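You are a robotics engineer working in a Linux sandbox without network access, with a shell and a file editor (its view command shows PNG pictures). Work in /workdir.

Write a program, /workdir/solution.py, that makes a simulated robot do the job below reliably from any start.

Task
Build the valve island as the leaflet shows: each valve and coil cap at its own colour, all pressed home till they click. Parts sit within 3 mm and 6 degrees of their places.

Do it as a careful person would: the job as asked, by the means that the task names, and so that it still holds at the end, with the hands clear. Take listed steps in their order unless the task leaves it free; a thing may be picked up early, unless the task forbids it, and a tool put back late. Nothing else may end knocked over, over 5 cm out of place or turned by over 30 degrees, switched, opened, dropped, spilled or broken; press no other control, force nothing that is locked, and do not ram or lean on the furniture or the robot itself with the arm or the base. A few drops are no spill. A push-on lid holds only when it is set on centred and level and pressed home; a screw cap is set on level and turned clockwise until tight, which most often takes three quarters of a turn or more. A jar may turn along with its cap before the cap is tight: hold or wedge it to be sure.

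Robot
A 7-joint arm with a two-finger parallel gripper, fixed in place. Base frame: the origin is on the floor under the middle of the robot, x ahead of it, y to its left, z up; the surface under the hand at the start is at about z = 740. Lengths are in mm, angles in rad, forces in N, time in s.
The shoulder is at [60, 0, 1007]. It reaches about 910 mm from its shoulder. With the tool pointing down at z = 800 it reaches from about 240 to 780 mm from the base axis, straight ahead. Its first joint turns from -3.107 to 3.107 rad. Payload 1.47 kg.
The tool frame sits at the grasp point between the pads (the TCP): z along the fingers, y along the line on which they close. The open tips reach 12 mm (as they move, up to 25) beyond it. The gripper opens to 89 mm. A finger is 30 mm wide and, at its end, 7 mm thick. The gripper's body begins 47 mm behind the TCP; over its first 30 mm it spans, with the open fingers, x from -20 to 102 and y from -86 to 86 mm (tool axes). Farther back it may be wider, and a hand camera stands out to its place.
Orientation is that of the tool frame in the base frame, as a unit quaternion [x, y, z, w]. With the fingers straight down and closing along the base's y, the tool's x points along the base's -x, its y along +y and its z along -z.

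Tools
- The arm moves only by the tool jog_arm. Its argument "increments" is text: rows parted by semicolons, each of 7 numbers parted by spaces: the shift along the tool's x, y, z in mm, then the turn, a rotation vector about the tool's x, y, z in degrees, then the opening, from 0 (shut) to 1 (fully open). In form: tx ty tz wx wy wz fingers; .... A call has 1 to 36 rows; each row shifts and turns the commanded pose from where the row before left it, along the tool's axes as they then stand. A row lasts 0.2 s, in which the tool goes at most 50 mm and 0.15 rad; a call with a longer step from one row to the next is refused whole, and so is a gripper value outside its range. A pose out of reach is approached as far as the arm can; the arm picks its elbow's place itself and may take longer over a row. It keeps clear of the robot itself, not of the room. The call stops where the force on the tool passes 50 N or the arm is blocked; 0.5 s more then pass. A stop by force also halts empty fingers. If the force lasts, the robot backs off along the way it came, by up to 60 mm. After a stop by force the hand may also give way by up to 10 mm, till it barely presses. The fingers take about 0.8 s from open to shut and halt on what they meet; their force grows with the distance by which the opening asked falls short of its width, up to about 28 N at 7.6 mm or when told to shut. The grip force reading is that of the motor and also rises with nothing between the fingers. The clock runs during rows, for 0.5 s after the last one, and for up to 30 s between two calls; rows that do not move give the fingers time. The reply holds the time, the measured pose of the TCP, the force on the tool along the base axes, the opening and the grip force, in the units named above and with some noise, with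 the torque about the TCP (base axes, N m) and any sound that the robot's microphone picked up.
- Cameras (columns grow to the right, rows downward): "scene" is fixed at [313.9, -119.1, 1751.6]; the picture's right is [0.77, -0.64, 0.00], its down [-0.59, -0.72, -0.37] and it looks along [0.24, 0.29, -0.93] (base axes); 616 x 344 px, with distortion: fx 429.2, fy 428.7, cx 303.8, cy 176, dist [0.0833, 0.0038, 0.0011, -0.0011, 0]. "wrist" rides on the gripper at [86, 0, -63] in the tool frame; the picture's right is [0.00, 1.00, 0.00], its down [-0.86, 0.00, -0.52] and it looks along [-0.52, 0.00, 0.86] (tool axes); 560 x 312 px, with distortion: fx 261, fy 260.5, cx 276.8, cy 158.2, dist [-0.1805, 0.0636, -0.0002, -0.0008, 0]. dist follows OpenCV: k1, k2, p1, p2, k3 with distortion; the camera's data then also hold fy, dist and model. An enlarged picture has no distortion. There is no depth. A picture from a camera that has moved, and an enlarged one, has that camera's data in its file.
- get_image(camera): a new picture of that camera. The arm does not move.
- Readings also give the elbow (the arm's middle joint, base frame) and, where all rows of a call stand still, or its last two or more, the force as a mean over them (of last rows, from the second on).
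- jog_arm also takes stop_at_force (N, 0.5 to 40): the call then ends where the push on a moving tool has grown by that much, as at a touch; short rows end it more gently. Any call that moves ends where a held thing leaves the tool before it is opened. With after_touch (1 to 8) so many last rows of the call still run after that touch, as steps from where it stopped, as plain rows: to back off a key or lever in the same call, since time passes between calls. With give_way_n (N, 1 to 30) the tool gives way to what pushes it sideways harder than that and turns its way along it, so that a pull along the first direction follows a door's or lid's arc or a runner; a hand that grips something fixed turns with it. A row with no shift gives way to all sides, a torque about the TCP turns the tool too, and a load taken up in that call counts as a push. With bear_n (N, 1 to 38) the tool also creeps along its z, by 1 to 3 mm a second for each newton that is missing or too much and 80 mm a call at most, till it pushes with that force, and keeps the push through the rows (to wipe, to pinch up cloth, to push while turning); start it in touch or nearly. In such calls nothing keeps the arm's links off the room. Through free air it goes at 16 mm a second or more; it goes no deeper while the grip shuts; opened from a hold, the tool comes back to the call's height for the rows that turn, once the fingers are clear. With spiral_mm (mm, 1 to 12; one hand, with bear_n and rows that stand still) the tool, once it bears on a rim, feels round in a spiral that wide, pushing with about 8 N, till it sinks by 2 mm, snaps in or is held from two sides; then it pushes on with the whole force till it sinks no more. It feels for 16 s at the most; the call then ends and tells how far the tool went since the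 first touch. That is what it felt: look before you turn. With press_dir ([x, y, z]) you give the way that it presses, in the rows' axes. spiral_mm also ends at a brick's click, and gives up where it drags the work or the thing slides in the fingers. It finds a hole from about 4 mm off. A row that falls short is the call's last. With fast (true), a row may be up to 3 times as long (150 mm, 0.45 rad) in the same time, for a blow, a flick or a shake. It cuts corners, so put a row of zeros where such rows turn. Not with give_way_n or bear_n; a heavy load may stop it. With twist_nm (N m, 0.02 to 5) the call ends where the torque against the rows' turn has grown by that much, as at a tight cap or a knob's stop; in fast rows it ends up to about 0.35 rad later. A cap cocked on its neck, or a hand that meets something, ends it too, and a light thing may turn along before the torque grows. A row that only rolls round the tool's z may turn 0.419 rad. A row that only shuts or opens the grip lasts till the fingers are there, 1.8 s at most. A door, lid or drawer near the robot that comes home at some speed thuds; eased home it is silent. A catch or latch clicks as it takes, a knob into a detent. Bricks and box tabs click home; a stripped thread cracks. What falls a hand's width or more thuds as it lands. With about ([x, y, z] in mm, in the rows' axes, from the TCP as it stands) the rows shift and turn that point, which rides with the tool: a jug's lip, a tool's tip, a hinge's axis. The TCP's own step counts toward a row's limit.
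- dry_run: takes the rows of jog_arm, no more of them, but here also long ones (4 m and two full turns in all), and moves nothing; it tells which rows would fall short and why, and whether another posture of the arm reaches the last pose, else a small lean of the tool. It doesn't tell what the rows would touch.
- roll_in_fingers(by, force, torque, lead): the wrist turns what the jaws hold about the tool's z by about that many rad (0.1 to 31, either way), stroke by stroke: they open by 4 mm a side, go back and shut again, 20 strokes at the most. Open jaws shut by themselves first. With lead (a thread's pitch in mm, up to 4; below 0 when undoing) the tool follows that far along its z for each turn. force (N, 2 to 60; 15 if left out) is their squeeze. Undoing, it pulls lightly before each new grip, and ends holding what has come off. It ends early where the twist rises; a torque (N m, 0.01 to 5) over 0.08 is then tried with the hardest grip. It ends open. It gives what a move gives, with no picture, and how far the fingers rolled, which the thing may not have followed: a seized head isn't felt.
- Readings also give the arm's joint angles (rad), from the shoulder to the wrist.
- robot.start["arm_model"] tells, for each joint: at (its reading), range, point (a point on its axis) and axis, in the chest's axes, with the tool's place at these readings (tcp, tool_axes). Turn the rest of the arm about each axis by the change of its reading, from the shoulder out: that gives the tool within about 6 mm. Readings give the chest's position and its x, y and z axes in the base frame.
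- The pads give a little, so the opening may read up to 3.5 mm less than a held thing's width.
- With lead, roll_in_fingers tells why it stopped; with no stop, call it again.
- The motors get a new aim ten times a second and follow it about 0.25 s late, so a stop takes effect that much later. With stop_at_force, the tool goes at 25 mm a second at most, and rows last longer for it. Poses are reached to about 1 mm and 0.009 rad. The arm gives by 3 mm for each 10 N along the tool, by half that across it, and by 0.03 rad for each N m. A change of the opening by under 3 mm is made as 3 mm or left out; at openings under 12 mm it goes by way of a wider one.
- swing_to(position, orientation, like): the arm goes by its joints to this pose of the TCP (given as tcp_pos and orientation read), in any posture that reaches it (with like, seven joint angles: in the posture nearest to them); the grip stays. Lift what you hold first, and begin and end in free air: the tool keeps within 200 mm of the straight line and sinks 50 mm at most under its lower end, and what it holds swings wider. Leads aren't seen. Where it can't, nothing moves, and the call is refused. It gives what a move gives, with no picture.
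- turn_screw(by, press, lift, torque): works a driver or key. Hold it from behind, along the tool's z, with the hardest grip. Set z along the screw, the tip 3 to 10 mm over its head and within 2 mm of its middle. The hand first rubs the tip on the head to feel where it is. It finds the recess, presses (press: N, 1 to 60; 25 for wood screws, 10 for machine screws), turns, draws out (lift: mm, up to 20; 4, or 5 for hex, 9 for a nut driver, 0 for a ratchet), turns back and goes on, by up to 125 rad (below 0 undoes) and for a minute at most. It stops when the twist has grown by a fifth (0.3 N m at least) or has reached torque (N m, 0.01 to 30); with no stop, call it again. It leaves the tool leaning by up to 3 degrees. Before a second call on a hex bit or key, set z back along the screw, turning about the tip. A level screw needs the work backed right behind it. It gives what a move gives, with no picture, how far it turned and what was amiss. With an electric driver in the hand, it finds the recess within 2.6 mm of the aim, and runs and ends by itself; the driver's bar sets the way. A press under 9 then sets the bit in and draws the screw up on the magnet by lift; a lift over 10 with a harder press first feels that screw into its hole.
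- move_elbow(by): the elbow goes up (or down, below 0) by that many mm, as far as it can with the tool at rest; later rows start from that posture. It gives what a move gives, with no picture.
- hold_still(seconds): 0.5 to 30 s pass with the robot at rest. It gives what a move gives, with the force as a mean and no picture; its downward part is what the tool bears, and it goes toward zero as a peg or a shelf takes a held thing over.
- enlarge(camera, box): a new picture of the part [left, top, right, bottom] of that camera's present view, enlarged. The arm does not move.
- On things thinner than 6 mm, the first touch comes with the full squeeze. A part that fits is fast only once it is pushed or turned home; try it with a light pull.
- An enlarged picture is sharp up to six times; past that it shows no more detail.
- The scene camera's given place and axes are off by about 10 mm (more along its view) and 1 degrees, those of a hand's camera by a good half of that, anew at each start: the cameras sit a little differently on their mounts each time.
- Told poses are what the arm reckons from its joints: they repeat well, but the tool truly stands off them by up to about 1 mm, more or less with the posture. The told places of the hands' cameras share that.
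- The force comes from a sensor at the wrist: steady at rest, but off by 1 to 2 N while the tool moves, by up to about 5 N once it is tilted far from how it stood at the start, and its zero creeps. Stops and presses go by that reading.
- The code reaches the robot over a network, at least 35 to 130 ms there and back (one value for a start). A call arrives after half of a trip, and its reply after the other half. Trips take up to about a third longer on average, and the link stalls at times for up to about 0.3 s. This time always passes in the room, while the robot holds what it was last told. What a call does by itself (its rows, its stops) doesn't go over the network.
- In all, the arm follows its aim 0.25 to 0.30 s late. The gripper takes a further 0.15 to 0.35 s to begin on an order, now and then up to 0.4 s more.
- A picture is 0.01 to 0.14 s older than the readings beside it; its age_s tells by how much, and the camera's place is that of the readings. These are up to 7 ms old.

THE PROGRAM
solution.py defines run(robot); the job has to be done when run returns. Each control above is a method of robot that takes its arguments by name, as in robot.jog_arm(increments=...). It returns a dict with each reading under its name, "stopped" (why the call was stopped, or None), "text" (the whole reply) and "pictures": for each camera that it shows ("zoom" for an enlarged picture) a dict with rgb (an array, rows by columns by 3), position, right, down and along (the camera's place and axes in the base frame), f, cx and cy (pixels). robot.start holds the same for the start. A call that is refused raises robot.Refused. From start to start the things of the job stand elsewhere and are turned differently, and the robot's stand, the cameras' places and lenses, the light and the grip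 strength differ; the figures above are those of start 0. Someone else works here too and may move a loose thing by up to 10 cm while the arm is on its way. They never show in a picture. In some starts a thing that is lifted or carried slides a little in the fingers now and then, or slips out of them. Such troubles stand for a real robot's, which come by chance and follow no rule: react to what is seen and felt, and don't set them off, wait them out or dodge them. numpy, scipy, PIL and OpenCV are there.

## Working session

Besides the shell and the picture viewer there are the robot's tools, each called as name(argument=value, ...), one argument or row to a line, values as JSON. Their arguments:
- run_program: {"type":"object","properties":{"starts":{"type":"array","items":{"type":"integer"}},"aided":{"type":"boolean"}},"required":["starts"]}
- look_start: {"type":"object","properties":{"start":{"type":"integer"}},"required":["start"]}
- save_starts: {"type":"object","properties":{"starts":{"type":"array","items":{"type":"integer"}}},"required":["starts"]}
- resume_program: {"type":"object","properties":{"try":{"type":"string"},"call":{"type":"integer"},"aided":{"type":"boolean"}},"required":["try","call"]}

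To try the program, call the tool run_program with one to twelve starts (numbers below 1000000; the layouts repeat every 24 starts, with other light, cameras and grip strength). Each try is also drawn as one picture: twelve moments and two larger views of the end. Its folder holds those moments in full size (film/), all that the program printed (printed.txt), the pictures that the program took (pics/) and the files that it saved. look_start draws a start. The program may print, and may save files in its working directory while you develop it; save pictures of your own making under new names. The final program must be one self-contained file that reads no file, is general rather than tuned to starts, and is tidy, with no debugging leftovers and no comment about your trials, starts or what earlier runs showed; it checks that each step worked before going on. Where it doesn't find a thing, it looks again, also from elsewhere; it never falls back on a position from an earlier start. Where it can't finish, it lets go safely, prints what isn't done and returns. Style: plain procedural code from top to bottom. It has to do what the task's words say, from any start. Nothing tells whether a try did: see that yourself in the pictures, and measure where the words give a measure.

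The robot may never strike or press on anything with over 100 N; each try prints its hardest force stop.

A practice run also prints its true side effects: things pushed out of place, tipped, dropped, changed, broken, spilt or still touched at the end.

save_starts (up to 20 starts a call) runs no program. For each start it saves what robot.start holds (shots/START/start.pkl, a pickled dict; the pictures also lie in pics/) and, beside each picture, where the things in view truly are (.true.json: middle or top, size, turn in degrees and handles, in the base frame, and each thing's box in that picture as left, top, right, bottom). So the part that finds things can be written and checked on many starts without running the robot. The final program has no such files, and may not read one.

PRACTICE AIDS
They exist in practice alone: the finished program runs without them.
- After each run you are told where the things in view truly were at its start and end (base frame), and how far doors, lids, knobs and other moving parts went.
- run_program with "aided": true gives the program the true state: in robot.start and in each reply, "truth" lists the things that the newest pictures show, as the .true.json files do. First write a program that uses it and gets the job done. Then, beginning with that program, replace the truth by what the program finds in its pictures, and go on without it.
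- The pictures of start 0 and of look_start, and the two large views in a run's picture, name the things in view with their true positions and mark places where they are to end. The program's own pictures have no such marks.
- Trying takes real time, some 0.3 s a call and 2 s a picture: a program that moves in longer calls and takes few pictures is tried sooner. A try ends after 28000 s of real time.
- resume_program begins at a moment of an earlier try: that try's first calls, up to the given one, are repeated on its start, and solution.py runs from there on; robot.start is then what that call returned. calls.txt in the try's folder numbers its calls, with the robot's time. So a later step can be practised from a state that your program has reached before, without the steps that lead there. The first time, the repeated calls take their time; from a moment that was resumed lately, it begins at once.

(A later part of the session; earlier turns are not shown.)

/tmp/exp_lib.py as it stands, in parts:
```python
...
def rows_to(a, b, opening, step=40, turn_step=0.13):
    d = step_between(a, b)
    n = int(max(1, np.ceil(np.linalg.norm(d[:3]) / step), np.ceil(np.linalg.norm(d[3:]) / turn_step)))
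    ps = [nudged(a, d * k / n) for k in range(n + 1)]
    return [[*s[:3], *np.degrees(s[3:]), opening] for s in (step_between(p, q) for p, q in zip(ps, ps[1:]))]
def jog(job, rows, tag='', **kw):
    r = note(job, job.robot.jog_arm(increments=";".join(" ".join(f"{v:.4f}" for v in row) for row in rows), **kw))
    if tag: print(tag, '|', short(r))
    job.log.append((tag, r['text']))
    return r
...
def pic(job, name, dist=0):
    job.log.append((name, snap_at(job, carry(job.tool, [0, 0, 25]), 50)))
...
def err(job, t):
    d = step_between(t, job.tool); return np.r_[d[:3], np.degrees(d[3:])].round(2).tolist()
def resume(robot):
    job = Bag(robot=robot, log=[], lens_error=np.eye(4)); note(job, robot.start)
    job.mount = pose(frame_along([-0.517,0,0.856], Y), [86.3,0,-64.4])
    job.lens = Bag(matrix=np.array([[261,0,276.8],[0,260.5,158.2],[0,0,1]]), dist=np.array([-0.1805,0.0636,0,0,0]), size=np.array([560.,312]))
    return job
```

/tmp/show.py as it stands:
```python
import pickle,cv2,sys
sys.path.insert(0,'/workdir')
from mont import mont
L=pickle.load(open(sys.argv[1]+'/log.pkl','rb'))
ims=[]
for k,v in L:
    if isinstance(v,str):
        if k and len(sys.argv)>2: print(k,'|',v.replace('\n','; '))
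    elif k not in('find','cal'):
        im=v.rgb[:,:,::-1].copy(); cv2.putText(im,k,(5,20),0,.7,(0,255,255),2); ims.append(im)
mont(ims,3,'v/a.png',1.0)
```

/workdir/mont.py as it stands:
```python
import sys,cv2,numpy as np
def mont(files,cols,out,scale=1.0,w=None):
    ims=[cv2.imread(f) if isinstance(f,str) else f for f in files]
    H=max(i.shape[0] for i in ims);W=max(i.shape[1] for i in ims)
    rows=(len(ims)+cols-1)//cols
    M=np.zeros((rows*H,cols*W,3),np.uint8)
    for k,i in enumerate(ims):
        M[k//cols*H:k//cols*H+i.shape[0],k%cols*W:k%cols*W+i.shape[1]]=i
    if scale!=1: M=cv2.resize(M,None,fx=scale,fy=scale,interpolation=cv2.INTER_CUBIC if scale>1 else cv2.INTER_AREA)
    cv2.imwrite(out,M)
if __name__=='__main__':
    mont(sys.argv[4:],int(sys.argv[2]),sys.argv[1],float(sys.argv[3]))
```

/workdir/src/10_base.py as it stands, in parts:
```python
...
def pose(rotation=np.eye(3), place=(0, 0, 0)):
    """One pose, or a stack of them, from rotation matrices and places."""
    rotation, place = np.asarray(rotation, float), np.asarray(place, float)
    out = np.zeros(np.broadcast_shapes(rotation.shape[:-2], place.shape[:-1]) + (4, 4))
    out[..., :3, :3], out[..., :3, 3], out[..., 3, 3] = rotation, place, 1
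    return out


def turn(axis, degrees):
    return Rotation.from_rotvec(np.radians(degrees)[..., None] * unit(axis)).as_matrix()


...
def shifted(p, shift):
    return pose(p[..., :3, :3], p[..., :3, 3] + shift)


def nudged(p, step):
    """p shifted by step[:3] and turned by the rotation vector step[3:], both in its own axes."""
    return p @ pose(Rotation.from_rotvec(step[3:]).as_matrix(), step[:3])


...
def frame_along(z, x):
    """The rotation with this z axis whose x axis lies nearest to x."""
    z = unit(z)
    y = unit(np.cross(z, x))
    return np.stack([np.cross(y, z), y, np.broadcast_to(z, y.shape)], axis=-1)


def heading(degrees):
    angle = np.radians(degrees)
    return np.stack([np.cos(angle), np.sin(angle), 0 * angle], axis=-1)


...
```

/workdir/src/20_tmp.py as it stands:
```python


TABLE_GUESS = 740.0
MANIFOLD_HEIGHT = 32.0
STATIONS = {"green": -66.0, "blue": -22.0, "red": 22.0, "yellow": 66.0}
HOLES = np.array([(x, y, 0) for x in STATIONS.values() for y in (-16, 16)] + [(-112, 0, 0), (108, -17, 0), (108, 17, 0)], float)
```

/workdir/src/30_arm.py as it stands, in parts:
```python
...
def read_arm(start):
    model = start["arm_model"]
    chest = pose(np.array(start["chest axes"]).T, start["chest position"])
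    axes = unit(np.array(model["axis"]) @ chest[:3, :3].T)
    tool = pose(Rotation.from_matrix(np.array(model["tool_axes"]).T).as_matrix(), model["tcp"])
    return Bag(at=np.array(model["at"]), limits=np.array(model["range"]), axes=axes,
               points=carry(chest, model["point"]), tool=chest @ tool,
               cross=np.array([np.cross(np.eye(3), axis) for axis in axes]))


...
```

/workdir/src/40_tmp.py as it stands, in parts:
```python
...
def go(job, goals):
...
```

```bash
cd /workdir && python3 -c "
import pickle
s=pickle.load(open('shots/0/start.pkl','rb')); print(s['arm_model']['range'], s.keys()); print(s['text'][:1500])"
cat >> /tmp/exp_lib.py <<'E'

def line(job, goal, op, tag='', step=40, **kw):
    r = jog(job, rows_to(job.cmd, goal, op, step), tag, **kw)
    job.cmd = job.tool.copy() if r['stopped'] else goal
    return r
def goto(job, goal):
    go(job, goal[None]); job.cmd = goal
def transfer(job, P, G, T, w, name, lift=100, depth=14, bear=30):
    g = P @ G; t = T @ G
    op = (w + 14) / 89
    line(job, shifted(job.cmd, Z * (930 - job.cmd[2, 3])), op)
    goto(job, shifted(g, Z * 120))
    line(job, nudged(g, np.r_[0, 0, -40, 0, 0, 0]), op, stop_at_force=10); pic(job, name + ' pre')
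    line(job, g, op, name + ' down', stop_at_force=10)
    jog(job, [[0,0,0,0,0,0,0]], 'shut')
    line(job, shifted(g, Z * 130), 0); pic(job, name + ' held')
    goto(job, shifted(t, Z * 110))
    line(job, shifted(t, Z * depth), 0, stop_at_force=10); pic(job, name + ' hover'); print(err(job, t))
    line(job, shifted(t, Z * -2), 0, 'touch', step=4, stop_at_force=4); print((job.tool[:3,3]-t[:3,3]).round(1))
    d = job.tool[:3, :3].T @ -Z
    jog(job, [[0]*7]*3, 'spiral', bear_n=bear, spiral_mm=4, press_dir=d.round(4).tolist()); print((job.tool[:3,3]-t[:3,3]).round(1)); job.cmd = job.tool.copy()
    pic(job, name + ' in')
    jog(job, [[0,0,0,0,0,0,(w+8)/89]], 'open')
    line(job, nudged(job.cmd, np.r_[0, 0, -60, 0, 0, 0]), (w+8)/89, stop_at_force=10); pic(job, name + ' end')
    pickle.dump(job.log, open('log.pkl', 'wb'))
def grip(point, approach, cam, tip=25):
    R = frame_along(approach, cam)
    return pose(R, np.array(point) - R[:, 2] * tip)
E
cat > /tmp/exp.py <<'E'
def run(robot):
    job = resume(robot); job.cmd = job.tool.copy()
    job.arm = ARM
    M = pose(turn(Z, -90), [577.3, 131, 771.6])
    transfer(job, pose(turn(Z, 163), [674, -2, 740]), grip([0,0,6], -Z, -Y), M @ pose(place=[22,10,28]), 24, 'coil', depth=42)
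    transfer(job, pose(turn(Z, -90), [664, 91, 740]), grip([0,0,2], -Z, Y), M @ pose(place=[22,10,54]), 19, 'cap')
    R=frame_along(heading(46)-Z*.07,Z); P = pose(R, np.array([504,47,747.5])-R@[0,0,9])
    a = -X * np.cos(np.radians(50)) - Z * np.sin(np.radians(50))
    transfer(job, P, grip([2,0,11], a, X, 20), M @ pose(place=[108,-17,0]), 16, 'sil')
E
python3 - <<'E'
import pickle
s=pickle.load(open('/workdir/shots/0/start.pkl','rb'))
open('/tmp/arm0.py','w').write("ARM = read_arm("+repr({k:s[k] for k in ('arm_model','chest axes','chest position')})+")\n")
E
cat src/10_base.py src/20_tmp.py src/30_arm.py src/40_tmp.py /tmp/arm0.py /tmp/exp_lib.py /tmp/exp.py > solution.py; tail -3 runs/014_start0/calls.txt
```

```text
[[-3.05433, 3.05433], [-2.02458, 2.05949], [-3.05433, 3.05433], [-0.05236, 3.15905], [-3.05433, 3.05433], [-1.65806, 3.10669], [-3.05433, 3.05433]] dict_keys(['stopped', 'text', 'clock', 'tcp_pos', 'orientation', 'contact_force', 'torque', 'finger_gap', 'finger_force', 'joint angles', 'elbow', 'chest position', 'chest axes', 'pictures', 'arm_model'])
clock: 0.0
tcp_pos: [441.8, -300.9, 1013.6]
orientation: [0.0, 1.0, 0.0, 0.001]
contact_force: [0.0, 0.0, 0.0]
torque: [0.0, 0.0, 0.0]
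finger_gap: 88.8
finger_force: 0.0
joint angles: [-0.606, 0.028, -0.063, 1.874, 0.002, 1.237, 2.471]
elbow: [108.0, -36.9, 1297.8]
chest position: [0.0, 0.1, 1006.9]
chest axes: [[1.0, 0.0004, 0.0], [-0.0004, 1.0, 0.0], [0.0, 0.0, 1.0]]
78 85.8 s jog_arm
79 87.0 s jog_arm
80 87.1 s enlarge
```

resume_program(
  try="014_start0",
  call=80,
)

```text
start 0: the program ran to its end; ended at 209 s after 51 calls; force stops 0; side effects: none; picture: runs/015_start0/film.png
truly, at the start (base frame, mm): solenoid coil middle [674.0, -2.0, 753.0], turned 163.0 degrees; solenoid coil middle [574.0, -181.0, 762.0], turned 101.0 degrees; solenoid coil middle [707.0, 57.0, 753.0], turned 10.0 degrees; solenoid coil middle [760.0, -143.0, 753.0], turned 95.0 degrees; green valve middle [432.0, 437.0, 752.0], turned -67.0 degrees; green coil cap middle [525.0, -98.0, 756.0], turned -82.0 degrees; blue valve middle [410.0, 277.0, 752.0], turned 23.0 degrees; blue coil cap middle [532.0, -148.0, 756.0], turned -82.0 degrees; red valve middle [599.0, 409.0, 787.0], turned -90.0 degrees; red coil cap middle [539.0, -197.0, 756.0], turned -82.0 degrees; yellow valve middle [599.0, 337.0, 787.0], turned -90.0 degrees; yellow coil cap middle [664.0, 91.0, 747.0], turned 32.0 degrees; bronze silencer middle [504.0, 47.0, 747.0], turned 136.0 degrees; bronze silencer middle [533.0, 118.0, 751.0], turned 1.0 degrees; inlet elbow middle [604.0, 281.0, 749.0], turned -46.0 degrees; clear barrel middle [512.0, -393.0, 784.0], turned -90.0 degrees
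truly, at the end (base frame, mm): solenoid coil middle [587.0, 109.0, 813.0], turned -92.0 degrees; solenoid coil middle [707.0, 57.0, 753.0], turned 10.0 degrees; solenoid coil middle [760.0, -143.0, 753.0], turned 95.0 degrees; green valve middle [432.0, 437.0, 752.0], turned -67.0 degrees; green coil cap middle [525.0, -98.0, 756.0], turned -82.0 degrees; blue valve middle [410.0, 277.0, 752.0], turned 23.0 degrees; red valve middle [577.0, 109.0, 799.0], turned -90.0 degrees; yellow valve middle [599.0, 337.0, 787.0], turned -90.0 degrees; yellow coil cap middle [588.0, 109.0, 833.0], turned 33.0 degrees; bronze silencer middle [504.0, 47.0, 747.0], turned 136.0 degrees; bronze silencer middle [533.0, 118.0, 751.0], turned 1.0 degrees; inlet elbow middle [604.0, 281.0, 749.0], turned -46.0 degrees; coil board middle [564.0, -143.0, 750.0], turned -82.0 degrees; bumper ring middle [587.0, -300.0, 754.0], turned -90.0 degrees; piston middle [667.0, -303.0, 814.0], turned -90.0 degrees; piston board middle [587.0, -348.0, 753.0], turned -90.0 degrees
coil down | [673.7, -2.0, 771.2] F[0.0, -0.2, 0.0] gap 38.4 
shut | [673.6, -2.0, 771.1] F[0.1, -0.1, 0.06] gap 23.9 
[0.2, 0.2, -41.8, -0.11, -0.0, 0.0]
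touch | [587.8, 108.8, 831.0] F[0.6, 0.0, 0.5] gap 23.9 stopped in row 11: the force on the tool changed by as much as was asked; the commanded pose now lies on the row's line, as far along as the tool got
[ 0.5 -0.2  0.4]
spiral | [587.5, 108.3, 831.2] F[0.97, -0.42, 7.3] gap 23.9 the tool went since the first touch: [-0.4, -0.7, 0.2]
[ 0.2 -0.7  0.6]
open | [587.3, 108.3, 831.1] F[0.37, 0.09, 0.11] gap 32.0 
cap down | [663.5, 90.9, 766.8] F[0.2, 0.0, 0.2] gap 32.0 
shut | [663.8, 90.7, 767.0] F[0.38, 0.06, 0.15] gap 18.4 
[-0.3, 0.0, -13.9, 0.0, -0.11, 0.11]
touch | [587.8, 109.3, 852.9] F[-0.5, 0.1, 3.5] gap 18.4 
[0.5 0.3 0.3]
spiral | [586.1, 108.5, 852.8] F[-0.43, -0.14, 8.33] gap 18.9 the tool went since the first touch: [-1.7, -1.0, -0.4] ; stopped in row 3: it sank and bears again, or is held from two sides; the commanded pose is now the measured one
[-1.2 -0.5  0.2]
open | [586.2, 108.5, 852.8] F[0.27, -0.14, 0.19] gap 26.9 
sil down | [530.2, 74.8, 823.5] F[1.4, -0.1, -0.7] gap 29.7 stopped in row 1: the force on the tool changed by as much as was asked; the commanded pose now lies on the row's line, as far along as the tool got
shut | [529.8, 74.2, 823.8] F[1.31, 0.3, -1.0] gap 0.0 
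[-8.9, 0.4, -10.52, -0.12, -0.02, 0.13]
touch | [559.9, 8.2, 800.0] F[-1.5, 1.3, 0.9] gap 0.0 stopped in row 4: the force on the tool changed by as much as was asked; the commanded pose now lies on the row's line, as far along as the tool got
[-0.4  0.1  2.1]
spiral | [560.6, 14.2, 800.0] F[-1.99, 0.65, 8.5] gap 0.0 the tool went since the first touch: [0.7, 6.1, -0.1]
[0.3 6.1 2.1]
open | [560.4, 14.0, 800.8] F[-2.1, 1.26, 2.0] gap 23.9
```

```bash
cd /workdir && python3 /tmp/show.py runs/015_start0
```

```text
(no output)
```

View /workdir/v/a.png

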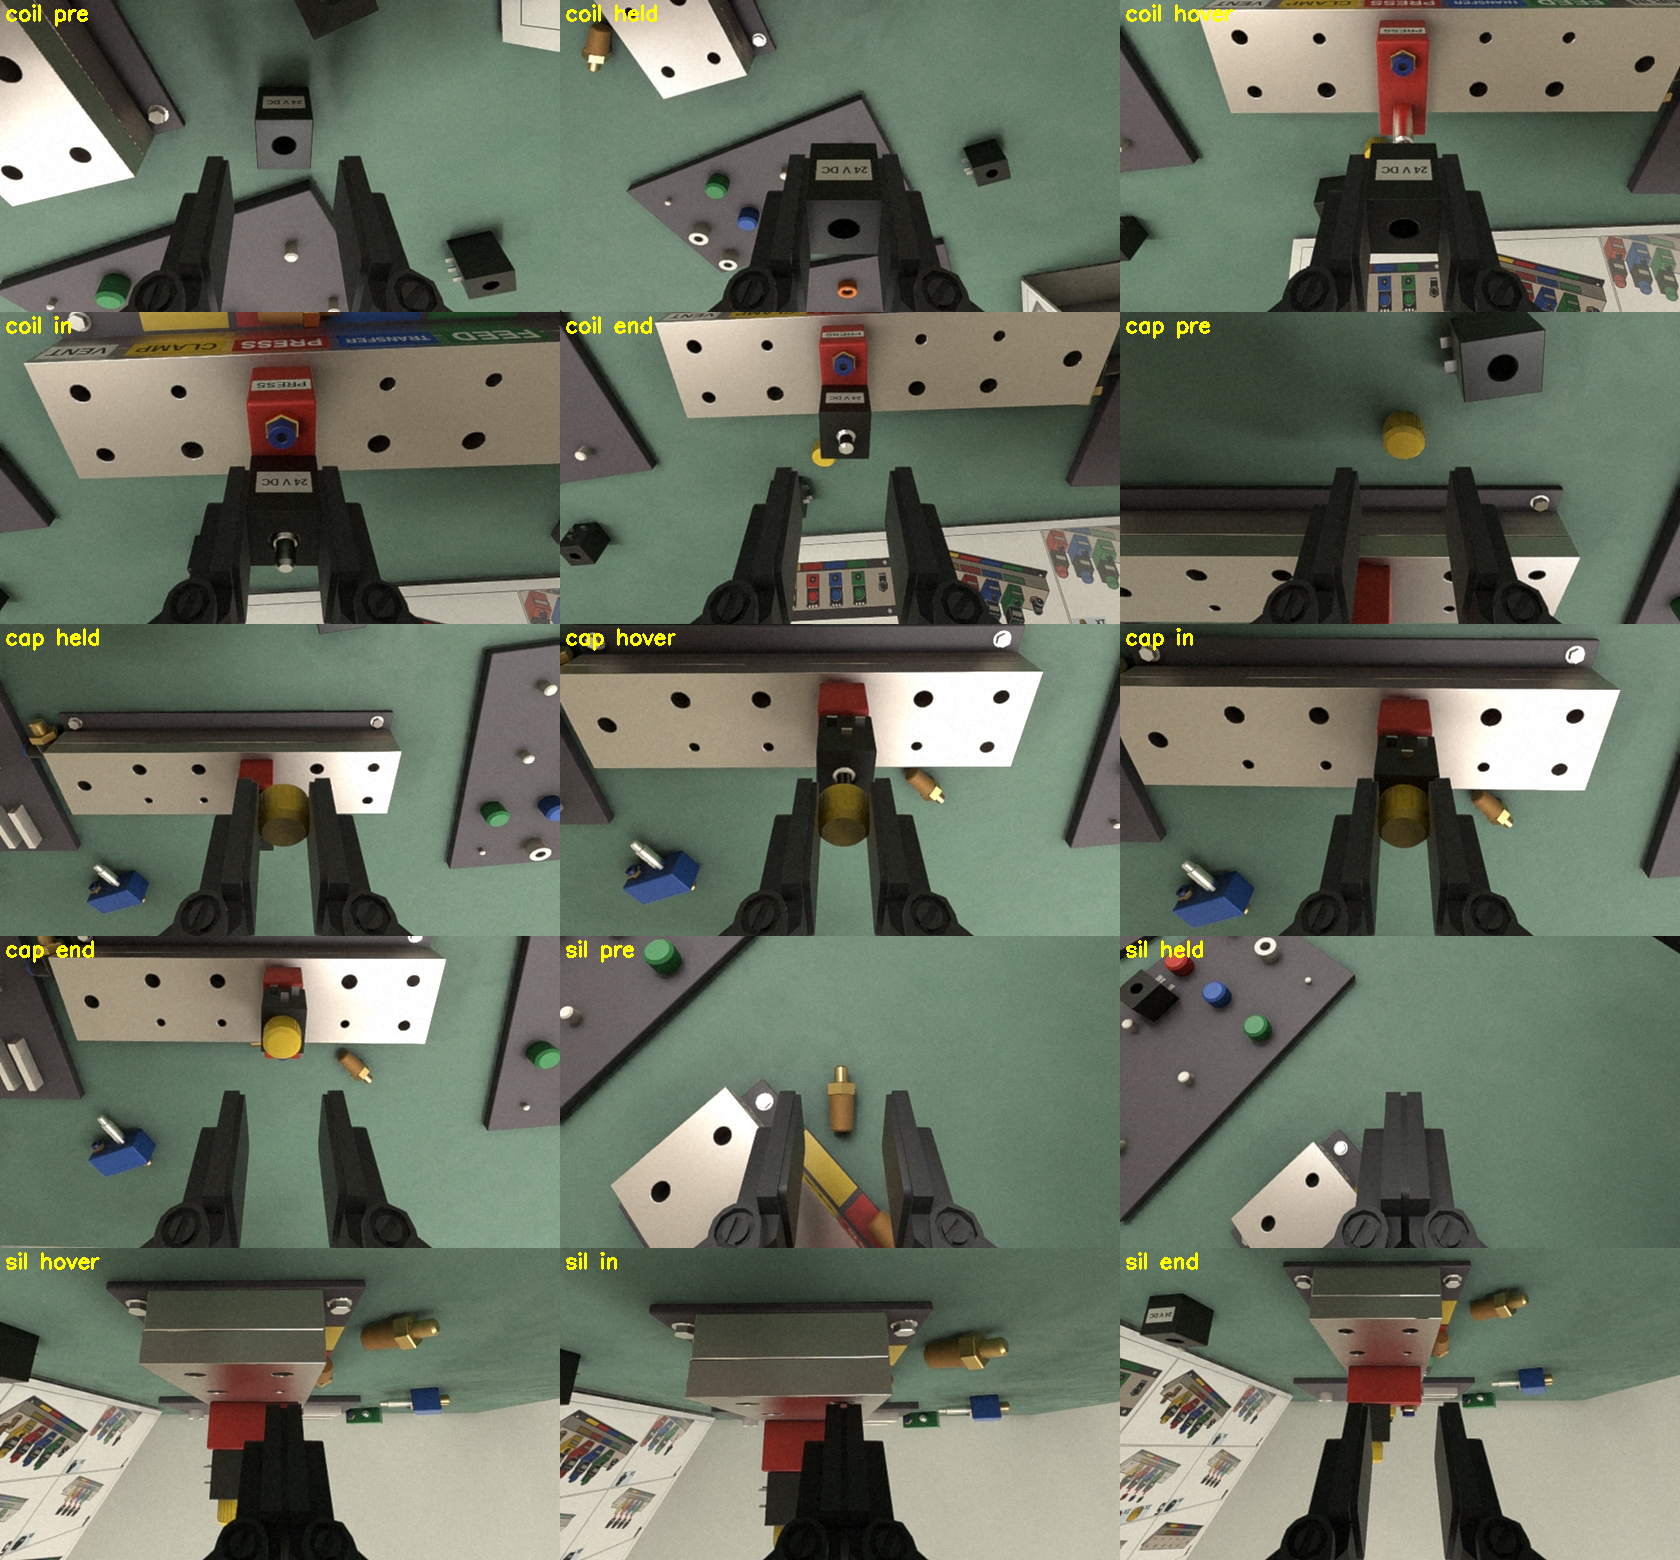

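```bash
cd /workdir && sed -n 81,100p runs/015_start0/calls.txt; python3 - <<'E'
import pickle
for f in ('runs/007_start0/look0.pkl','runs/009_start48/look1.pkl'):
    L=pickle.load(open(f,'rb')); print([o['name'] for o in L] if isinstance(L,list) else L.keys())
E
ls v; ls runs/00[4568]*/pics | head -60
```

```text
81 88.5 s jog_arm
82 91.0 s swing_to
83 94.8 s jog_arm
84 94.9 s enlarge
85 97.1 s jog_arm
86 98.4 s jog_arm
87 100.0 s jog_arm
88 100.0 s enlarge
89 102.5 s swing_to
90 105.9 s jog_arm
91 105.9 s enlarge
92 109.0 s jog_arm
93 126.2 s jog_arm
94 126.3 s enlarge
95 127.9 s jog_arm
96 131.0 s jog_arm
97 131.0 s enlarge
98 131.9 s jog_arm
99 135.9 s swing_to
100 139.8 s jog_arm
['blue', 'blue', 'blue', 'blue', 'blue', 'red', 'red', 'red', 'red', 'elbow', 'elbow', 'elbow', 'elbow', 'sil', 'sil', 'sil', 'coil', 'coil', 'coil', 'cap', 'man', 'man', 'man', 'man']
['side', 'side', 'side', 'front', 'front', 'front', 'fing', 'fing', 'fing', 'fing', 'fing', 'man', 'man', 'man', 'man', 'man', 'man', 'man', 'man', 'man', 'man', 'man', 'man', 'man', 'man']
a.png
b.png
c.png
runs/004_start0/pics:
000_scene.json
000_scene.png
000_wrist.json
000_wrist.png
001_zoom.json
001_zoom.png
002_zoom.json
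002_zoom.png
003_zoom.json
003_zoom.png
006_wrist.json
006_wrist.png
007_zoom.json
007_zoom.png
008_zoom.json
008_zoom.png
009_zoom.json
009_zoom.png
010_zoom.json
010_zoom.png

runs/005_start0/pics:
000_scene.json
000_scene.png
000_wrist.json
000_wrist.png
004_wrist.json
004_wrist.png
005_zoom.json
005_zoom.png
006_zoom.json
006_zoom.png
007_zoom.json
007_zoom.png
008_zoom.json
008_zoom.png
009_zoom.json
009_zoom.png
010_zoom.json
010_zoom.png
011_zoom.json
011_zoom.png
012_zoom.json
012_zoom.png
013_zoom.json
013_zoom.png
017_wrist.json
017_wrist.png

runs/006_start0/pics:
000_scene.json
000_scene.png
000_wrist.json
000_wrist.png
004_wrist.json
004_wrist.png
005_zoom.json
005_zoom.png
```

```bash
cd /workdir && python3 mont.py v/b.png 3 1.0 runs/006_start0/pics/00[5-9]_zoom.png runs/006_start0/pics/01[0-3]_zoom.png
cat > /tmp/exp.py <<'E'
def run(robot):
    job = resume(robot); job.cmd = job.tool.copy()
    job.arm = ARM
    M = pose(turn(Z, -90), [577.3, 131, 771.6])
    transfer(job, pose(turn(Z, -90), [539, -197, 749]), grip([0,0,2], -Z, X), M @ pose(turn(Z,90),place=[22,10,54]), 19, 'cap')
    R=frame_along(heading(46)-Z*.07,Z); P = pose(R, np.array([504,47,747.5])-R@[0,0,9])
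    a = -X * np.cos(np.radians(25)) - Z * np.sin(np.radians(25))
    transfer(job, P, grip([2,0,13], a, -X, 20), M @ pose(place=[108,-17,0]), 16, 'sil')
    Rb=np.c_[np.cross(heading(113+180),heading(23)),heading(113+180),heading(23)]
    P = pose(Rb,np.array([410,277,752])-Rb@[0,0,27]); s = np.sign(Rb[2,0]); print(s)
    a = -s * X * np.cos(np.radians(50)) - Z * np.sin(np.radians(50))
    transfer(job, P, grip([0,0,14], a, s*X, 17), M @ pose(place=[-66,0,0]), 54, 'valve')
E
cat src/10_base.py src/20_tmp.py src/30_arm.py src/40_tmp.py /tmp/arm0.py /tmp/exp_lib.py /tmp/exp.py > solution.py
```

```text
[ WARN:0@0.014] global loadsave.cpp:275 findDecoder imread_('runs/006_start0/pics/01[0-3]_zoom.png'): can't open/read file: check file path/integrity
Traceback (most recent call last):
  File "/workdir/mont.py", line 12, in <module>
    mont(sys.argv[4:],int(sys.argv[2]),sys.argv[1],float(sys.argv[3]))
    ~~~~^^^^^^^^^^^^^^^^^^^^^^^^^^^^^^^^^^^^^^^^^^^^^^^^^^^^^^^^^^^^^^
  File "/workdir/mont.py", line 4, in mont
    H=max(i.shape[0] for i in ims);W=max(i.shape[1] for i in ims)
  File "/workdir/mont.py", line 4, in <genexpr>
    H=max(i.shape[0] for i in ims);W=max(i.shape[1] for i in ims)
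          ^^^^^^^
AttributeError: 'NoneType' object has no attribute 'shape'
```

View /workdir/v/b.png

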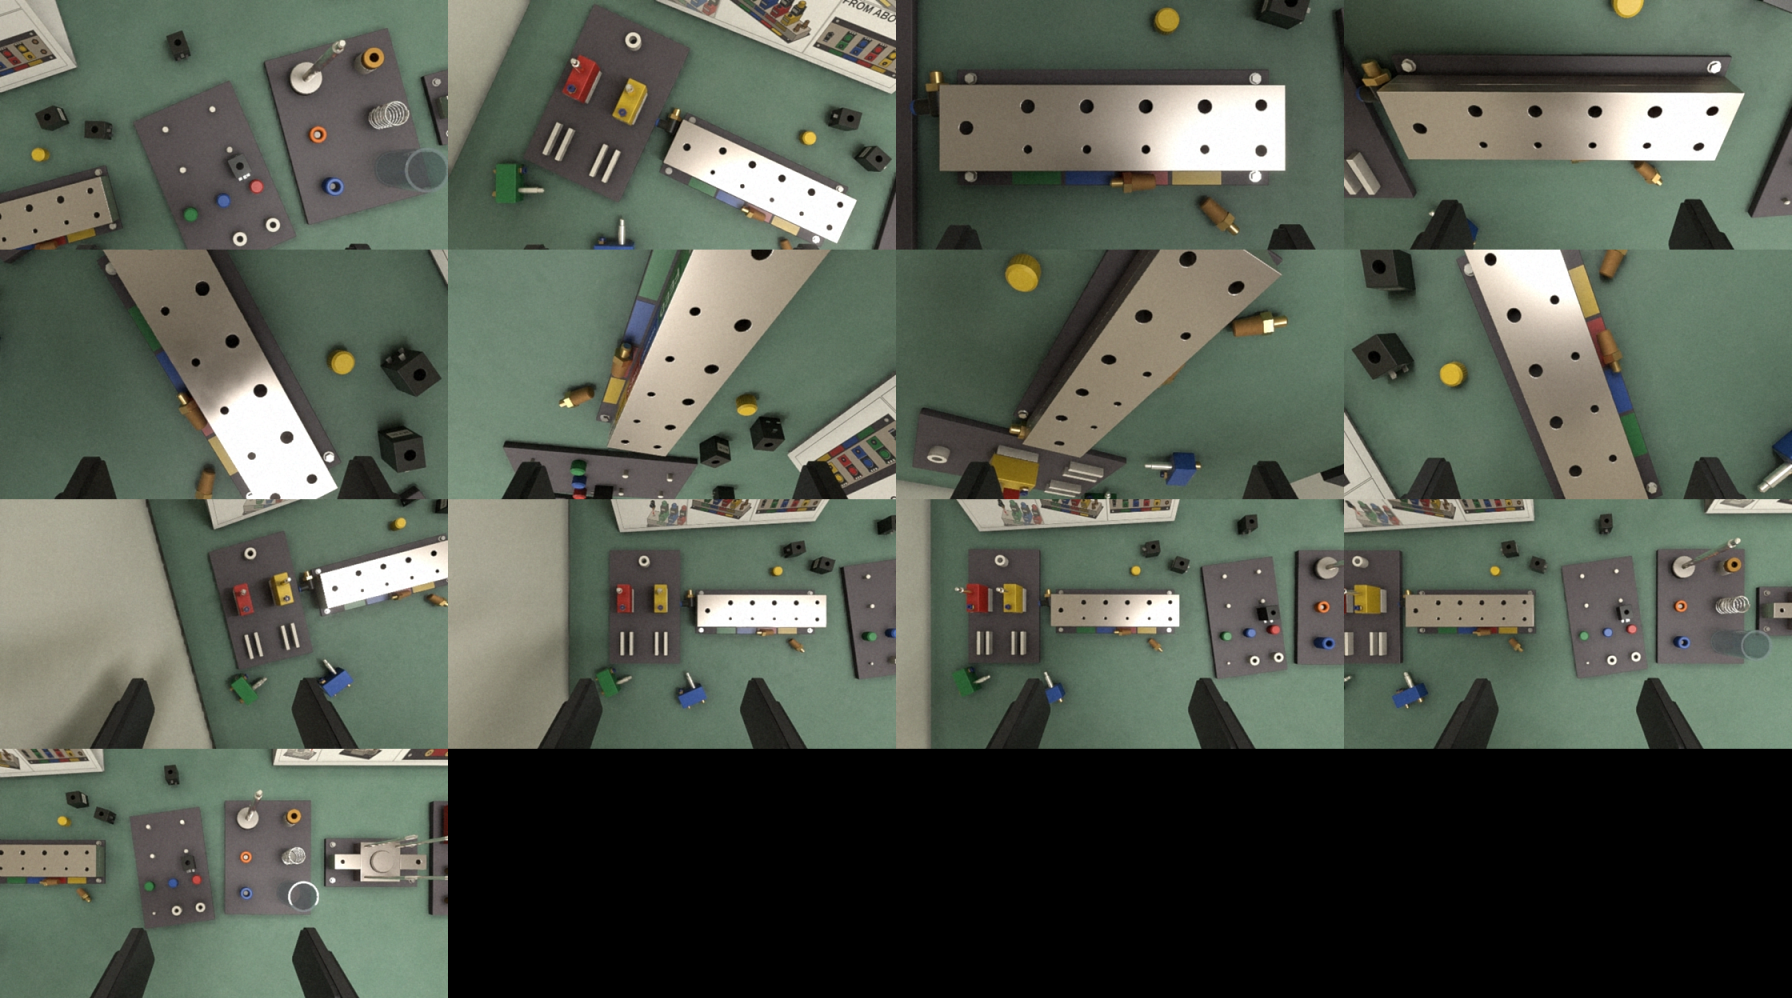

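```bash
cd /workdir && python3 mont.py v/b.png 3 1.0 runs/005_start0/pics/00[5-9]_zoom.png runs/005_start0/pics/01[0-3]_zoom.png
python3 - <<'E'
s=open('/tmp/exp.py').read().split('\n')
s=[l for l in s if "'sil'" not in l]
open('/tmp/exp.py','w').write('\n'.join(s))
E
cat src/10_base.py src/20_tmp.py src/30_arm.py src/40_tmp.py /tmp/arm0.py /tmp/exp_lib.py /tmp/exp.py > solution.py
```

```text
(no output)
```

View /workdir/v/b.png

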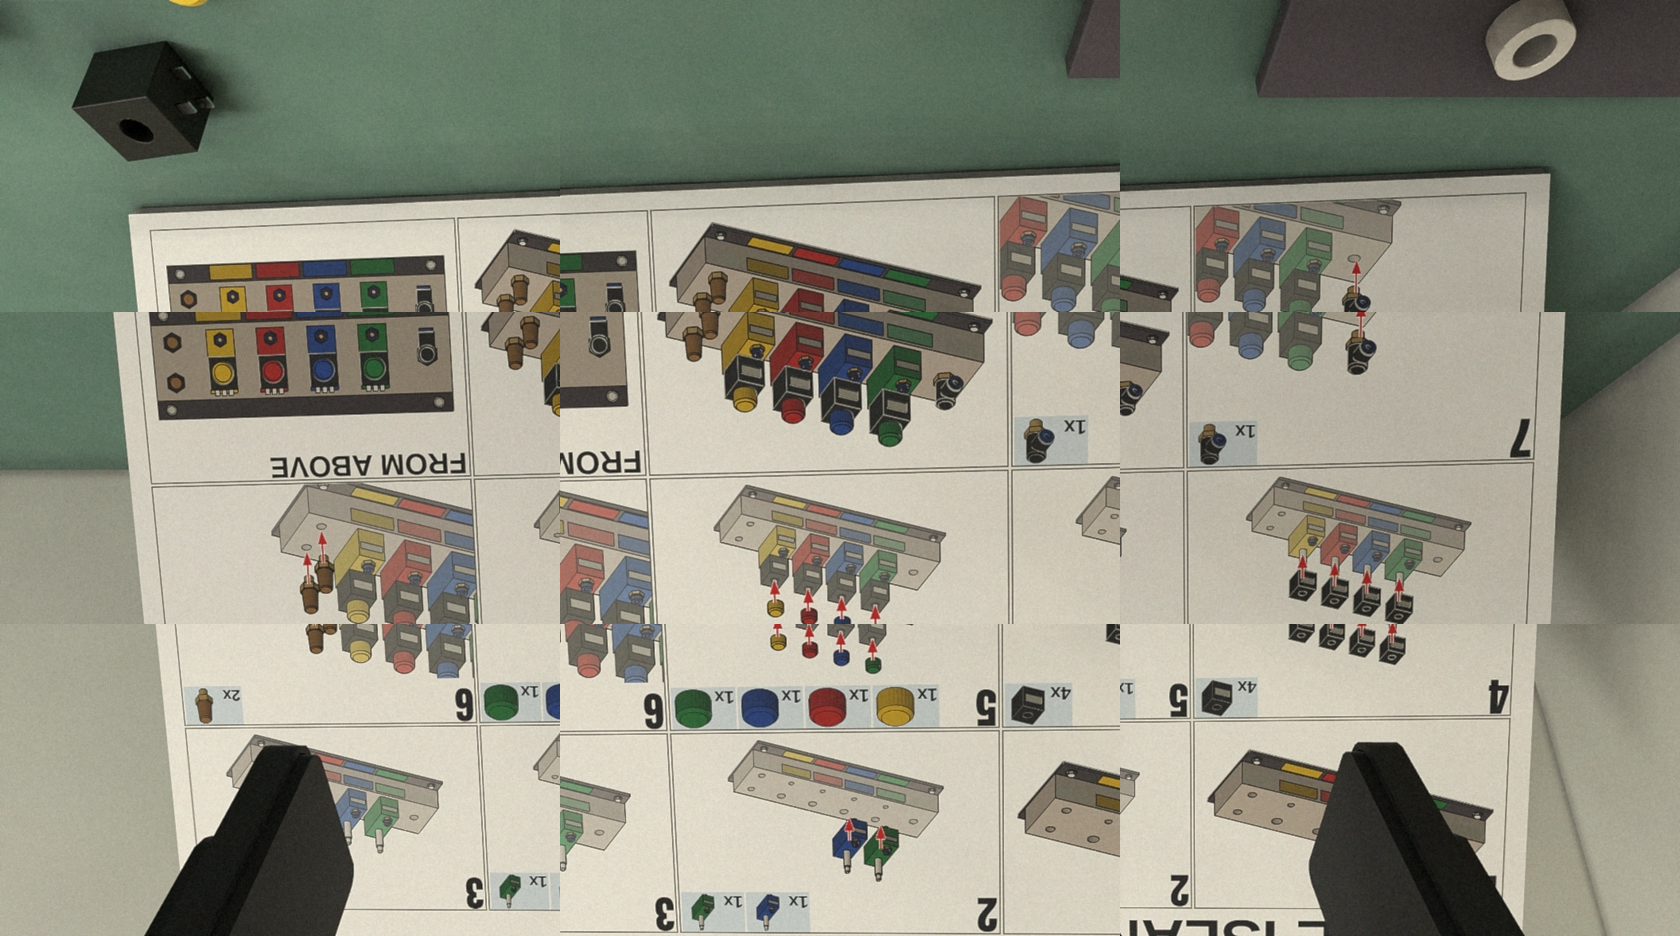

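resume_program(
  try="015_start0",
  call=96,
)

```text
start 0: the program ran to its end; ended at 216 s after 34 calls; force stops 0; side effects: none; picture: runs/016_start0/film.png
truly, at the start (base frame, mm): solenoid coil middle [674.0, -2.0, 753.0], turned 163.0 degrees; solenoid coil middle [574.0, -181.0, 762.0], turned 101.0 degrees; solenoid coil middle [707.0, 57.0, 753.0], turned 10.0 degrees; solenoid coil middle [760.0, -143.0, 753.0], turned 95.0 degrees; green valve middle [432.0, 437.0, 752.0], turned -67.0 degrees; green coil cap middle [525.0, -98.0, 756.0], turned -82.0 degrees; blue valve middle [410.0, 277.0, 752.0], turned 23.0 degrees; blue coil cap middle [532.0, -148.0, 756.0], turned -82.0 degrees; red valve middle [599.0, 409.0, 787.0], turned -90.0 degrees; red coil cap middle [539.0, -197.0, 756.0], turned -82.0 degrees; yellow valve middle [599.0, 337.0, 787.0], turned -90.0 degrees; yellow coil cap middle [664.0, 91.0, 747.0], turned 32.0 degrees; bronze silencer middle [504.0, 47.0, 747.0], turned 136.0 degrees; bronze silencer middle [533.0, 118.0, 751.0], turned 1.0 degrees; inlet elbow middle [604.0, 281.0, 749.0], turned -46.0 degrees; clear barrel middle [512.0, -393.0, 784.0], turned -90.0 degrees
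truly, at the end (base frame, mm): solenoid coil middle [586.0, 109.0, 813.0], turned -92.0 degrees; solenoid coil middle [573.0, -181.0, 762.0], turned 101.0 degrees; solenoid coil middle [707.0, 57.0, 753.0], turned 10.0 degrees; solenoid coil middle [760.0, -143.0, 753.0], turned 95.0 degrees; green valve middle [432.0, 437.0, 752.0], turned -67.0 degrees; green coil cap middle [525.0, -98.0, 756.0], turned -82.0 degrees; blue valve middle [577.0, 197.0, 799.0], turned -90.0 degrees; blue coil cap middle [532.0, -148.0, 756.0], turned -82.0 degrees; red valve middle [577.0, 109.0, 799.0], turned -90.0 degrees; red coil cap middle [539.0, -197.0, 756.0], turned -82.0 degrees; yellow valve middle [599.0, 337.0, 787.0], turned -90.0 degrees; yellow coil cap middle [664.0, 91.0, 747.0], turned 32.0 degrees; bronze silencer middle [533.0, 118.0, 751.0], turned 1.0 degrees; inlet elbow middle [604.0, 281.0, 749.0], turned -46.0 degrees; valve board middle [587.0, 373.0, 750.0], turned -90.0 degrees; valve island leaflet middle [857.0, 223.0, 873.0], turned -87.0 degrees
cap down | [543.2, -195.9, 798.5] F[0.0, 0.3, 1.4] gap 32.4 stopped in row 1: the force on the tool changed by as much as was asked; the commanded pose now lies on the row's line, as far along as the tool got
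shut | [542.6, -196.7, 798.3] F[-0.04, 0.22, 1.23] gap 0.0 
[-0.1, 0.2, -13.6, 0.11, 0.11, 0.11]
touch | [587.7, 109.2, 859.4] F[0.2, 0.3, 0.6] gap 0.0 stopped in row 4: the force on the tool changed by as much as was asked; the commanded pose now lies on the row's line, as far along as the tool got
[0.4 0.2 6.8]
spiral | [585.9, 105.3, 859.6] F[1.8, 0.56, 7.89] gap 0.0 the tool went since the first touch: [-2.1, -3.6, 0.1]
[-1.4 -3.7  7. ]
open | [585.7, 105.3, 859.6] F[0.44, -0.04, 0.4] gap 26.9 
1.0
valve down | [409.6, 277.0, 763.4] F[0.8, 0.7, -1.2] gap 68.3 
shut | [411.0, 277.2, 765.5] F[2.09, -0.01, 1.36] gap 54.1 
[-9.17, -0.1, -10.42, 0.03, -0.02, 0.08]
touch | [577.7, 186.4, 808.8] F[-1.7, 0.8, 0.6] gap 54.1 stopped in row 4: the force on the tool changed by as much as was asked; the commanded pose now lies on the row's line, as far along as the tool got
[ 0.4  0.3 10.2]
spiral | [577.0, 182.7, 798.5] F[-2.15, 1.4, 7.72] gap 54.1 the tool went since the first touch: [-0.6, -3.5, -10.1] ; stopped in row 3: it sank and bears again, or is held from two sides; the commanded pose is now the measured one
[-0.3 -3.4 -0.1]
open | [577.4, 183.0, 798.4] F[-1.59, 1.14, 0.89] gap 62.3
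```

```bash
cd /workdir && cat > /tmp/exp.py <<'E'
def run(robot):
    job = resume(robot); job.cmd = job.tool.copy()
    job.arm = ARM
    M = pose(turn(Z, -90), [577.3, 131, 771.6])
    for f in (12, 24, 36):
        jog(job, [[0]*7]*8, 'bear', bear_n=f)
    job.cmd = job.tool.copy()
    jog(job, [[0,0,0,0,0,0,0.36]], 'open')
    line(job, shifted(job.cmd, Z*60), 0.36); pic(job, 'coil')
    transfer(job, pose(turn(Z, 24), [539, -197, 749]), grip([0,0,2], -Z, X), M @ pose(turn(Z,90),place=[22,10,54]), 19, 'cap', bear=36)
E
cat src/10_base.py src/20_tmp.py src/30_arm.py src/40_tmp.py /tmp/arm0.py /tmp/exp_lib.py /tmp/exp.py > solution.py
```

```text
(no output)
```

resume_program(
  try="015_start0",
  call=92,
)

```text
start 0: the program ran to its end; ended at 156 s after 23 calls; force stops 0; side effects: none; picture: runs/017_start0/film.png
truly, at the start (base frame, mm): solenoid coil middle [674.0, -2.0, 753.0], turned 163.0 degrees; solenoid coil middle [574.0, -181.0, 762.0], turned 101.0 degrees; solenoid coil middle [707.0, 57.0, 753.0], turned 10.0 degrees; solenoid coil middle [760.0, -143.0, 753.0], turned 95.0 degrees; green valve middle [432.0, 437.0, 752.0], turned -67.0 degrees; green coil cap middle [525.0, -98.0, 756.0], turned -82.0 degrees; blue valve middle [410.0, 277.0, 752.0], turned 23.0 degrees; blue coil cap middle [532.0, -148.0, 756.0], turned -82.0 degrees; red valve middle [599.0, 409.0, 787.0], turned -90.0 degrees; red coil cap middle [539.0, -197.0, 756.0], turned -82.0 degrees; yellow valve middle [599.0, 337.0, 787.0], turned -90.0 degrees; yellow coil cap middle [664.0, 91.0, 747.0], turned 32.0 degrees; bronze silencer middle [504.0, 47.0, 747.0], turned 136.0 degrees; bronze silencer middle [533.0, 118.0, 751.0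], turned 1.0 degrees; inlet elbow middle [604.0, 281.0, 749.0], turned -46.0 degrees; clear barrel middle [512.0, -393.0, 784.0], turned -90.0 degrees
truly, at the end (base frame, mm): solenoid coil middle [588.0, 110.0, 813.0], turned -90.0 degrees; solenoid coil middle [573.0, -181.0, 762.0], turned 101.0 degrees; solenoid coil middle [707.0, 57.0, 753.0], turned 10.0 degrees; solenoid coil middle [760.0, -143.0, 753.0], turned 95.0 degrees; green valve middle [432.0, 437.0, 752.0], turned -67.0 degrees; green coil cap middle [525.0, -98.0, 756.0], turned -82.0 degrees; blue valve middle [410.0, 277.0, 752.0], turned 23.0 degrees; blue coil cap middle [532.0, -147.0, 756.0], turned -82.0 degrees; red valve middle [577.0, 109.0, 799.0], turned -90.0 degrees; red coil cap middle [587.0, 109.0, 834.0], turned -107.0 degrees; yellow valve middle [599.0, 337.0, 787.0], turned -90.0 degrees; yellow coil cap middle [664.0, 91.0, 747.0], turned 32.0 degrees; bronze silencer middle [504.0, 47.0, 747.0], turned 136.0 degrees; bronze silencer middle [533.0, 118.0, 751.0], turned 1.0 degrees; inlet elbow middle [604.0, 281.0, 749.0], turned -46.0 degrees; valve island leaflet middle [857.0, 223.0, 873.0], turned -87.0 degrees
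bear | [588.4, 109.2, 830.8] F[-2.16, -1.02, 10.46] gap 23.9 
bear | [588.4, 109.3, 830.7] F[-7.98, -2.91, 22.36] gap 23.9 
bear | [589.3, 109.3, 828.1] F[-13.55, -4.78, 33.7] gap 23.9 
open | [589.3, 109.7, 828.1] F[0.29, -0.1, 0.05] gap 32.0 
cap down | [539.2, -197.1, 775.3] F[0.2, -0.1, 0.1] gap 32.0 
shut | [539.2, -197.1, 775.3] F[0.22, -0.14, 0.16] gap 18.9 
[0.5, 0.0, -13.9, -0.11, 0.0, -0.23]
touch | [587.6, 109.2, 859.3] F[0.5, 0.1, -0.1] gap 18.9 stopped in row 4: the force on the tool changed by as much as was asked; the commanded pose now lies on the row's line, as far along as the tool got
[0.3 0.2 6.7]
spiral | [586.4, 109.2, 851.8] F[-1.15, -0.32, 8.69] gap 18.9 the tool went since the first touch: [-1.1, -0.1, -2.5] ; heard: snap ; stopped in row 3: it sank and bears again, or is held from two sides; the commanded pose is now the measured one
[-0.9  0.2 -0.8]
open | [587.3, 110.1, 851.9] F[0.1, -0.37, 0.24] gap 27.6
```

```bash
cd /workdir && cat > /tmp/exp.py <<'E'
def pick(job, g, w, name):
    op = (w + 12) / 89
    line(job, shifted(job.cmd, Z * (930 - job.cmd[2, 3])), op)
    goto(job, shifted(g, Z * 120))
    line(job, shifted(g, Z * 40), op, stop_at_force=10); pic(job, name + ' pre')
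    line(job, g, op, name + ' down', stop_at_force=10)
    jog(job, [[0,0,0,0,0,0,0]], 'shut')
    line(job, shifted(g, Z * 130), 0); pic(job, name + ' held')
def put(job, t, w, name):
    goto(job, shifted(t, Z * 110))
    line(job, shifted(t, Z * 8), 0, stop_at_force=10)
    line(job, shifted(t, Z * -3), 0, 'touch', step=1.5, stop_at_force=2); print((job.tool[:3,3]-t[:3,3]).round(1))
    jog(job, [[0,0,0,0,0,0,(w+10)/89]], 'open'); pic(job, name + ' open')
    line(job, shifted(job.cmd, Z * 70), (w+10)/89, stop_at_force=10); pic(job, name + ' end')
    pickle.dump(job.log, open('log.pkl', 'wb'))
def run(robot):
    job = Bag(robot=robot, log=[], lens_error=np.eye(4)); 
    class R: start = robot.hold_still(seconds=0.5)
    job = resume(R); job.robot = robot; job.cmd = job.tool.copy()
    job.arm = ARM
    M = pose(turn(Z, -90), [577.3, 131, 771.6])
    Re = frame_along(heading(183), Z)
    if (Re@-Y)[1]<0: Re=Re@turn(Z,180)
    P = pose(Re, [615,275.5,748.5]); s = np.sign(Re[2,0]); print(s)
    G = grip([-s*5.5,-3,9.5], -s*X, Y, 24)
    pick(job, P @ G, 37, 'ends')
    Q = pose(turn(Z, 90) @ Re, [450, 0, 748.5])
    put(job, Q @ G, 37, 'lie')
    a = -s*X * np.cos(np.radians(50)) - Z * np.sin(np.radians(50))
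    G = grip([s*4,-7.5,21], a, s*X, 24.6-0); G = shifted(G, [0,0,0]); G[:3,3] += np.array([-s*0.0,0,0])
    pick(job, Q @ G, 31, 'tilt')
    S = pose(np.eye(3), [450, 0, 749]) @ pose(turn(Z, 90))
    put(job, S @ G, 31, 'stand')
E
cat src/10_base.py src/20_tmp.py src/30_arm.py src/40_tmp.py /tmp/arm0.py /tmp/exp_lib.py /tmp/exp.py > solution.py
```

```text
(no output)
```

resume_program(
  try="012_start0",
  call=14,
)

```text
start 0: the program ran to its end; ended at 76 s after 31 calls; force stops 0; side effects: none; picture: runs/018_start0/film.png
truly, at the start (base frame, mm): solenoid coil middle [674.0, -2.0, 753.0], turned 163.0 degrees; solenoid coil middle [574.0, -181.0, 762.0], turned 101.0 degrees; solenoid coil middle [707.0, 57.0, 753.0], turned 10.0 degrees; solenoid coil middle [760.0, -143.0, 753.0], turned 95.0 degrees; green valve middle [432.0, 437.0, 752.0], turned -67.0 degrees; green coil cap middle [525.0, -98.0, 756.0], turned -82.0 degrees; blue valve middle [410.0, 277.0, 752.0], turned 23.0 degrees; blue coil cap middle [532.0, -148.0, 756.0], turned -82.0 degrees; red valve middle [599.0, 409.0, 787.0], turned -90.0 degrees; red coil cap middle [539.0, -197.0, 756.0], turned -82.0 degrees; yellow valve middle [599.0, 337.0, 787.0], turned -90.0 degrees; yellow coil cap middle [664.0, 91.0, 747.0], turned 32.0 degrees; bronze silencer middle [504.0, 47.0, 747.0], turned 136.0 degrees; bronze silencer middle [533.0, 118.0, 751.0], turned 1.0 degrees; inlet elbow middle [604.0, 281.0, 749.0], turned -46.0 degrees; clear barrel middle [512.0, -393.0, 784.0], turned -90.0 degrees
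truly, at the end (base frame, mm): solenoid coil middle [674.0, -2.0, 753.0], turned 163.0 degrees; solenoid coil middle [574.0, -181.0, 762.0], turned 101.0 degrees; solenoid coil middle [707.0, 57.0, 753.0], turned 10.0 degrees; solenoid coil middle [760.0, -143.0, 753.0], turned 95.0 degrees; green valve middle [432.0, 437.0, 752.0], turned -67.0 degrees; blue valve middle [410.0, 277.0, 752.0], turned 23.0 degrees; red valve middle [599.0, 409.0, 787.0], turned -90.0 degrees; yellow valve middle [599.0, 337.0, 787.0], turned -90.0 degrees; yellow coil cap middle [664.0, 91.0, 747.0], turned 32.0 degrees; bronze silencer middle [504.0, 47.0, 747.0], turned 136.0 degrees; bronze silencer middle [533.0, 118.0, 751.0], turned 1.0 degrees; inlet elbow middle [604.0, 281.0, 749.0], turned -46.0 degrees; coil board middle [564.0, -143.0, 750.0], turned -82.0 degrees; bumper ring middle [587.0, -300.0, 754.0], turned -90.0 degrees; piston middle [667.0, -303.0, 814.0], turned -90.0 degrees; piston board middle [587.0, -348.0, 753.0], turned -90.0 degrees
-1.0
ends down | [605.8, 278.2, 794.8] F[-0.6, -0.3, 1.4] gap 49.2 stopped in row 1: the force on the tool changed by as much as was asked; the commanded pose now lies on the row's line, as far along as the tool got
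shut | [605.2, 278.3, 796.5] F[-1.59, -0.09, 3.31] gap 0.0 
touch | [447.5, -9.5, 764.4] F[0.2, 0.2, 0.5] gap 0.0 stopped in row 8: the force on the tool changed by as much as was asked; the commanded pose now lies on the row's line, as far along as the tool got
[-0.   0.1 -2.6]
open | [447.4, -9.1, 763.9] F[0.01, 0.22, 0.59] gap 46.7 
tilt down | [444.6, -39.9, 768.4] F[-1.8, 1.7, 0.7] gap 42.8 
shut | [444.6, -39.9, 768.5] F[-1.79, 1.62, 0.72] gap 0.0 
touch | [457.6, -19.7, 785.5] F[-1.7, 1.1, 0.8] gap 0.0 
[ 0.1  0.1 -3.3]
open | [457.6, -19.8, 785.5] F[-1.67, 1.17, 0.8] gap 40.7
```

```bash
cd /workdir && python3 /tmp/show.py runs/018_start0
```

```text
(no output)
```

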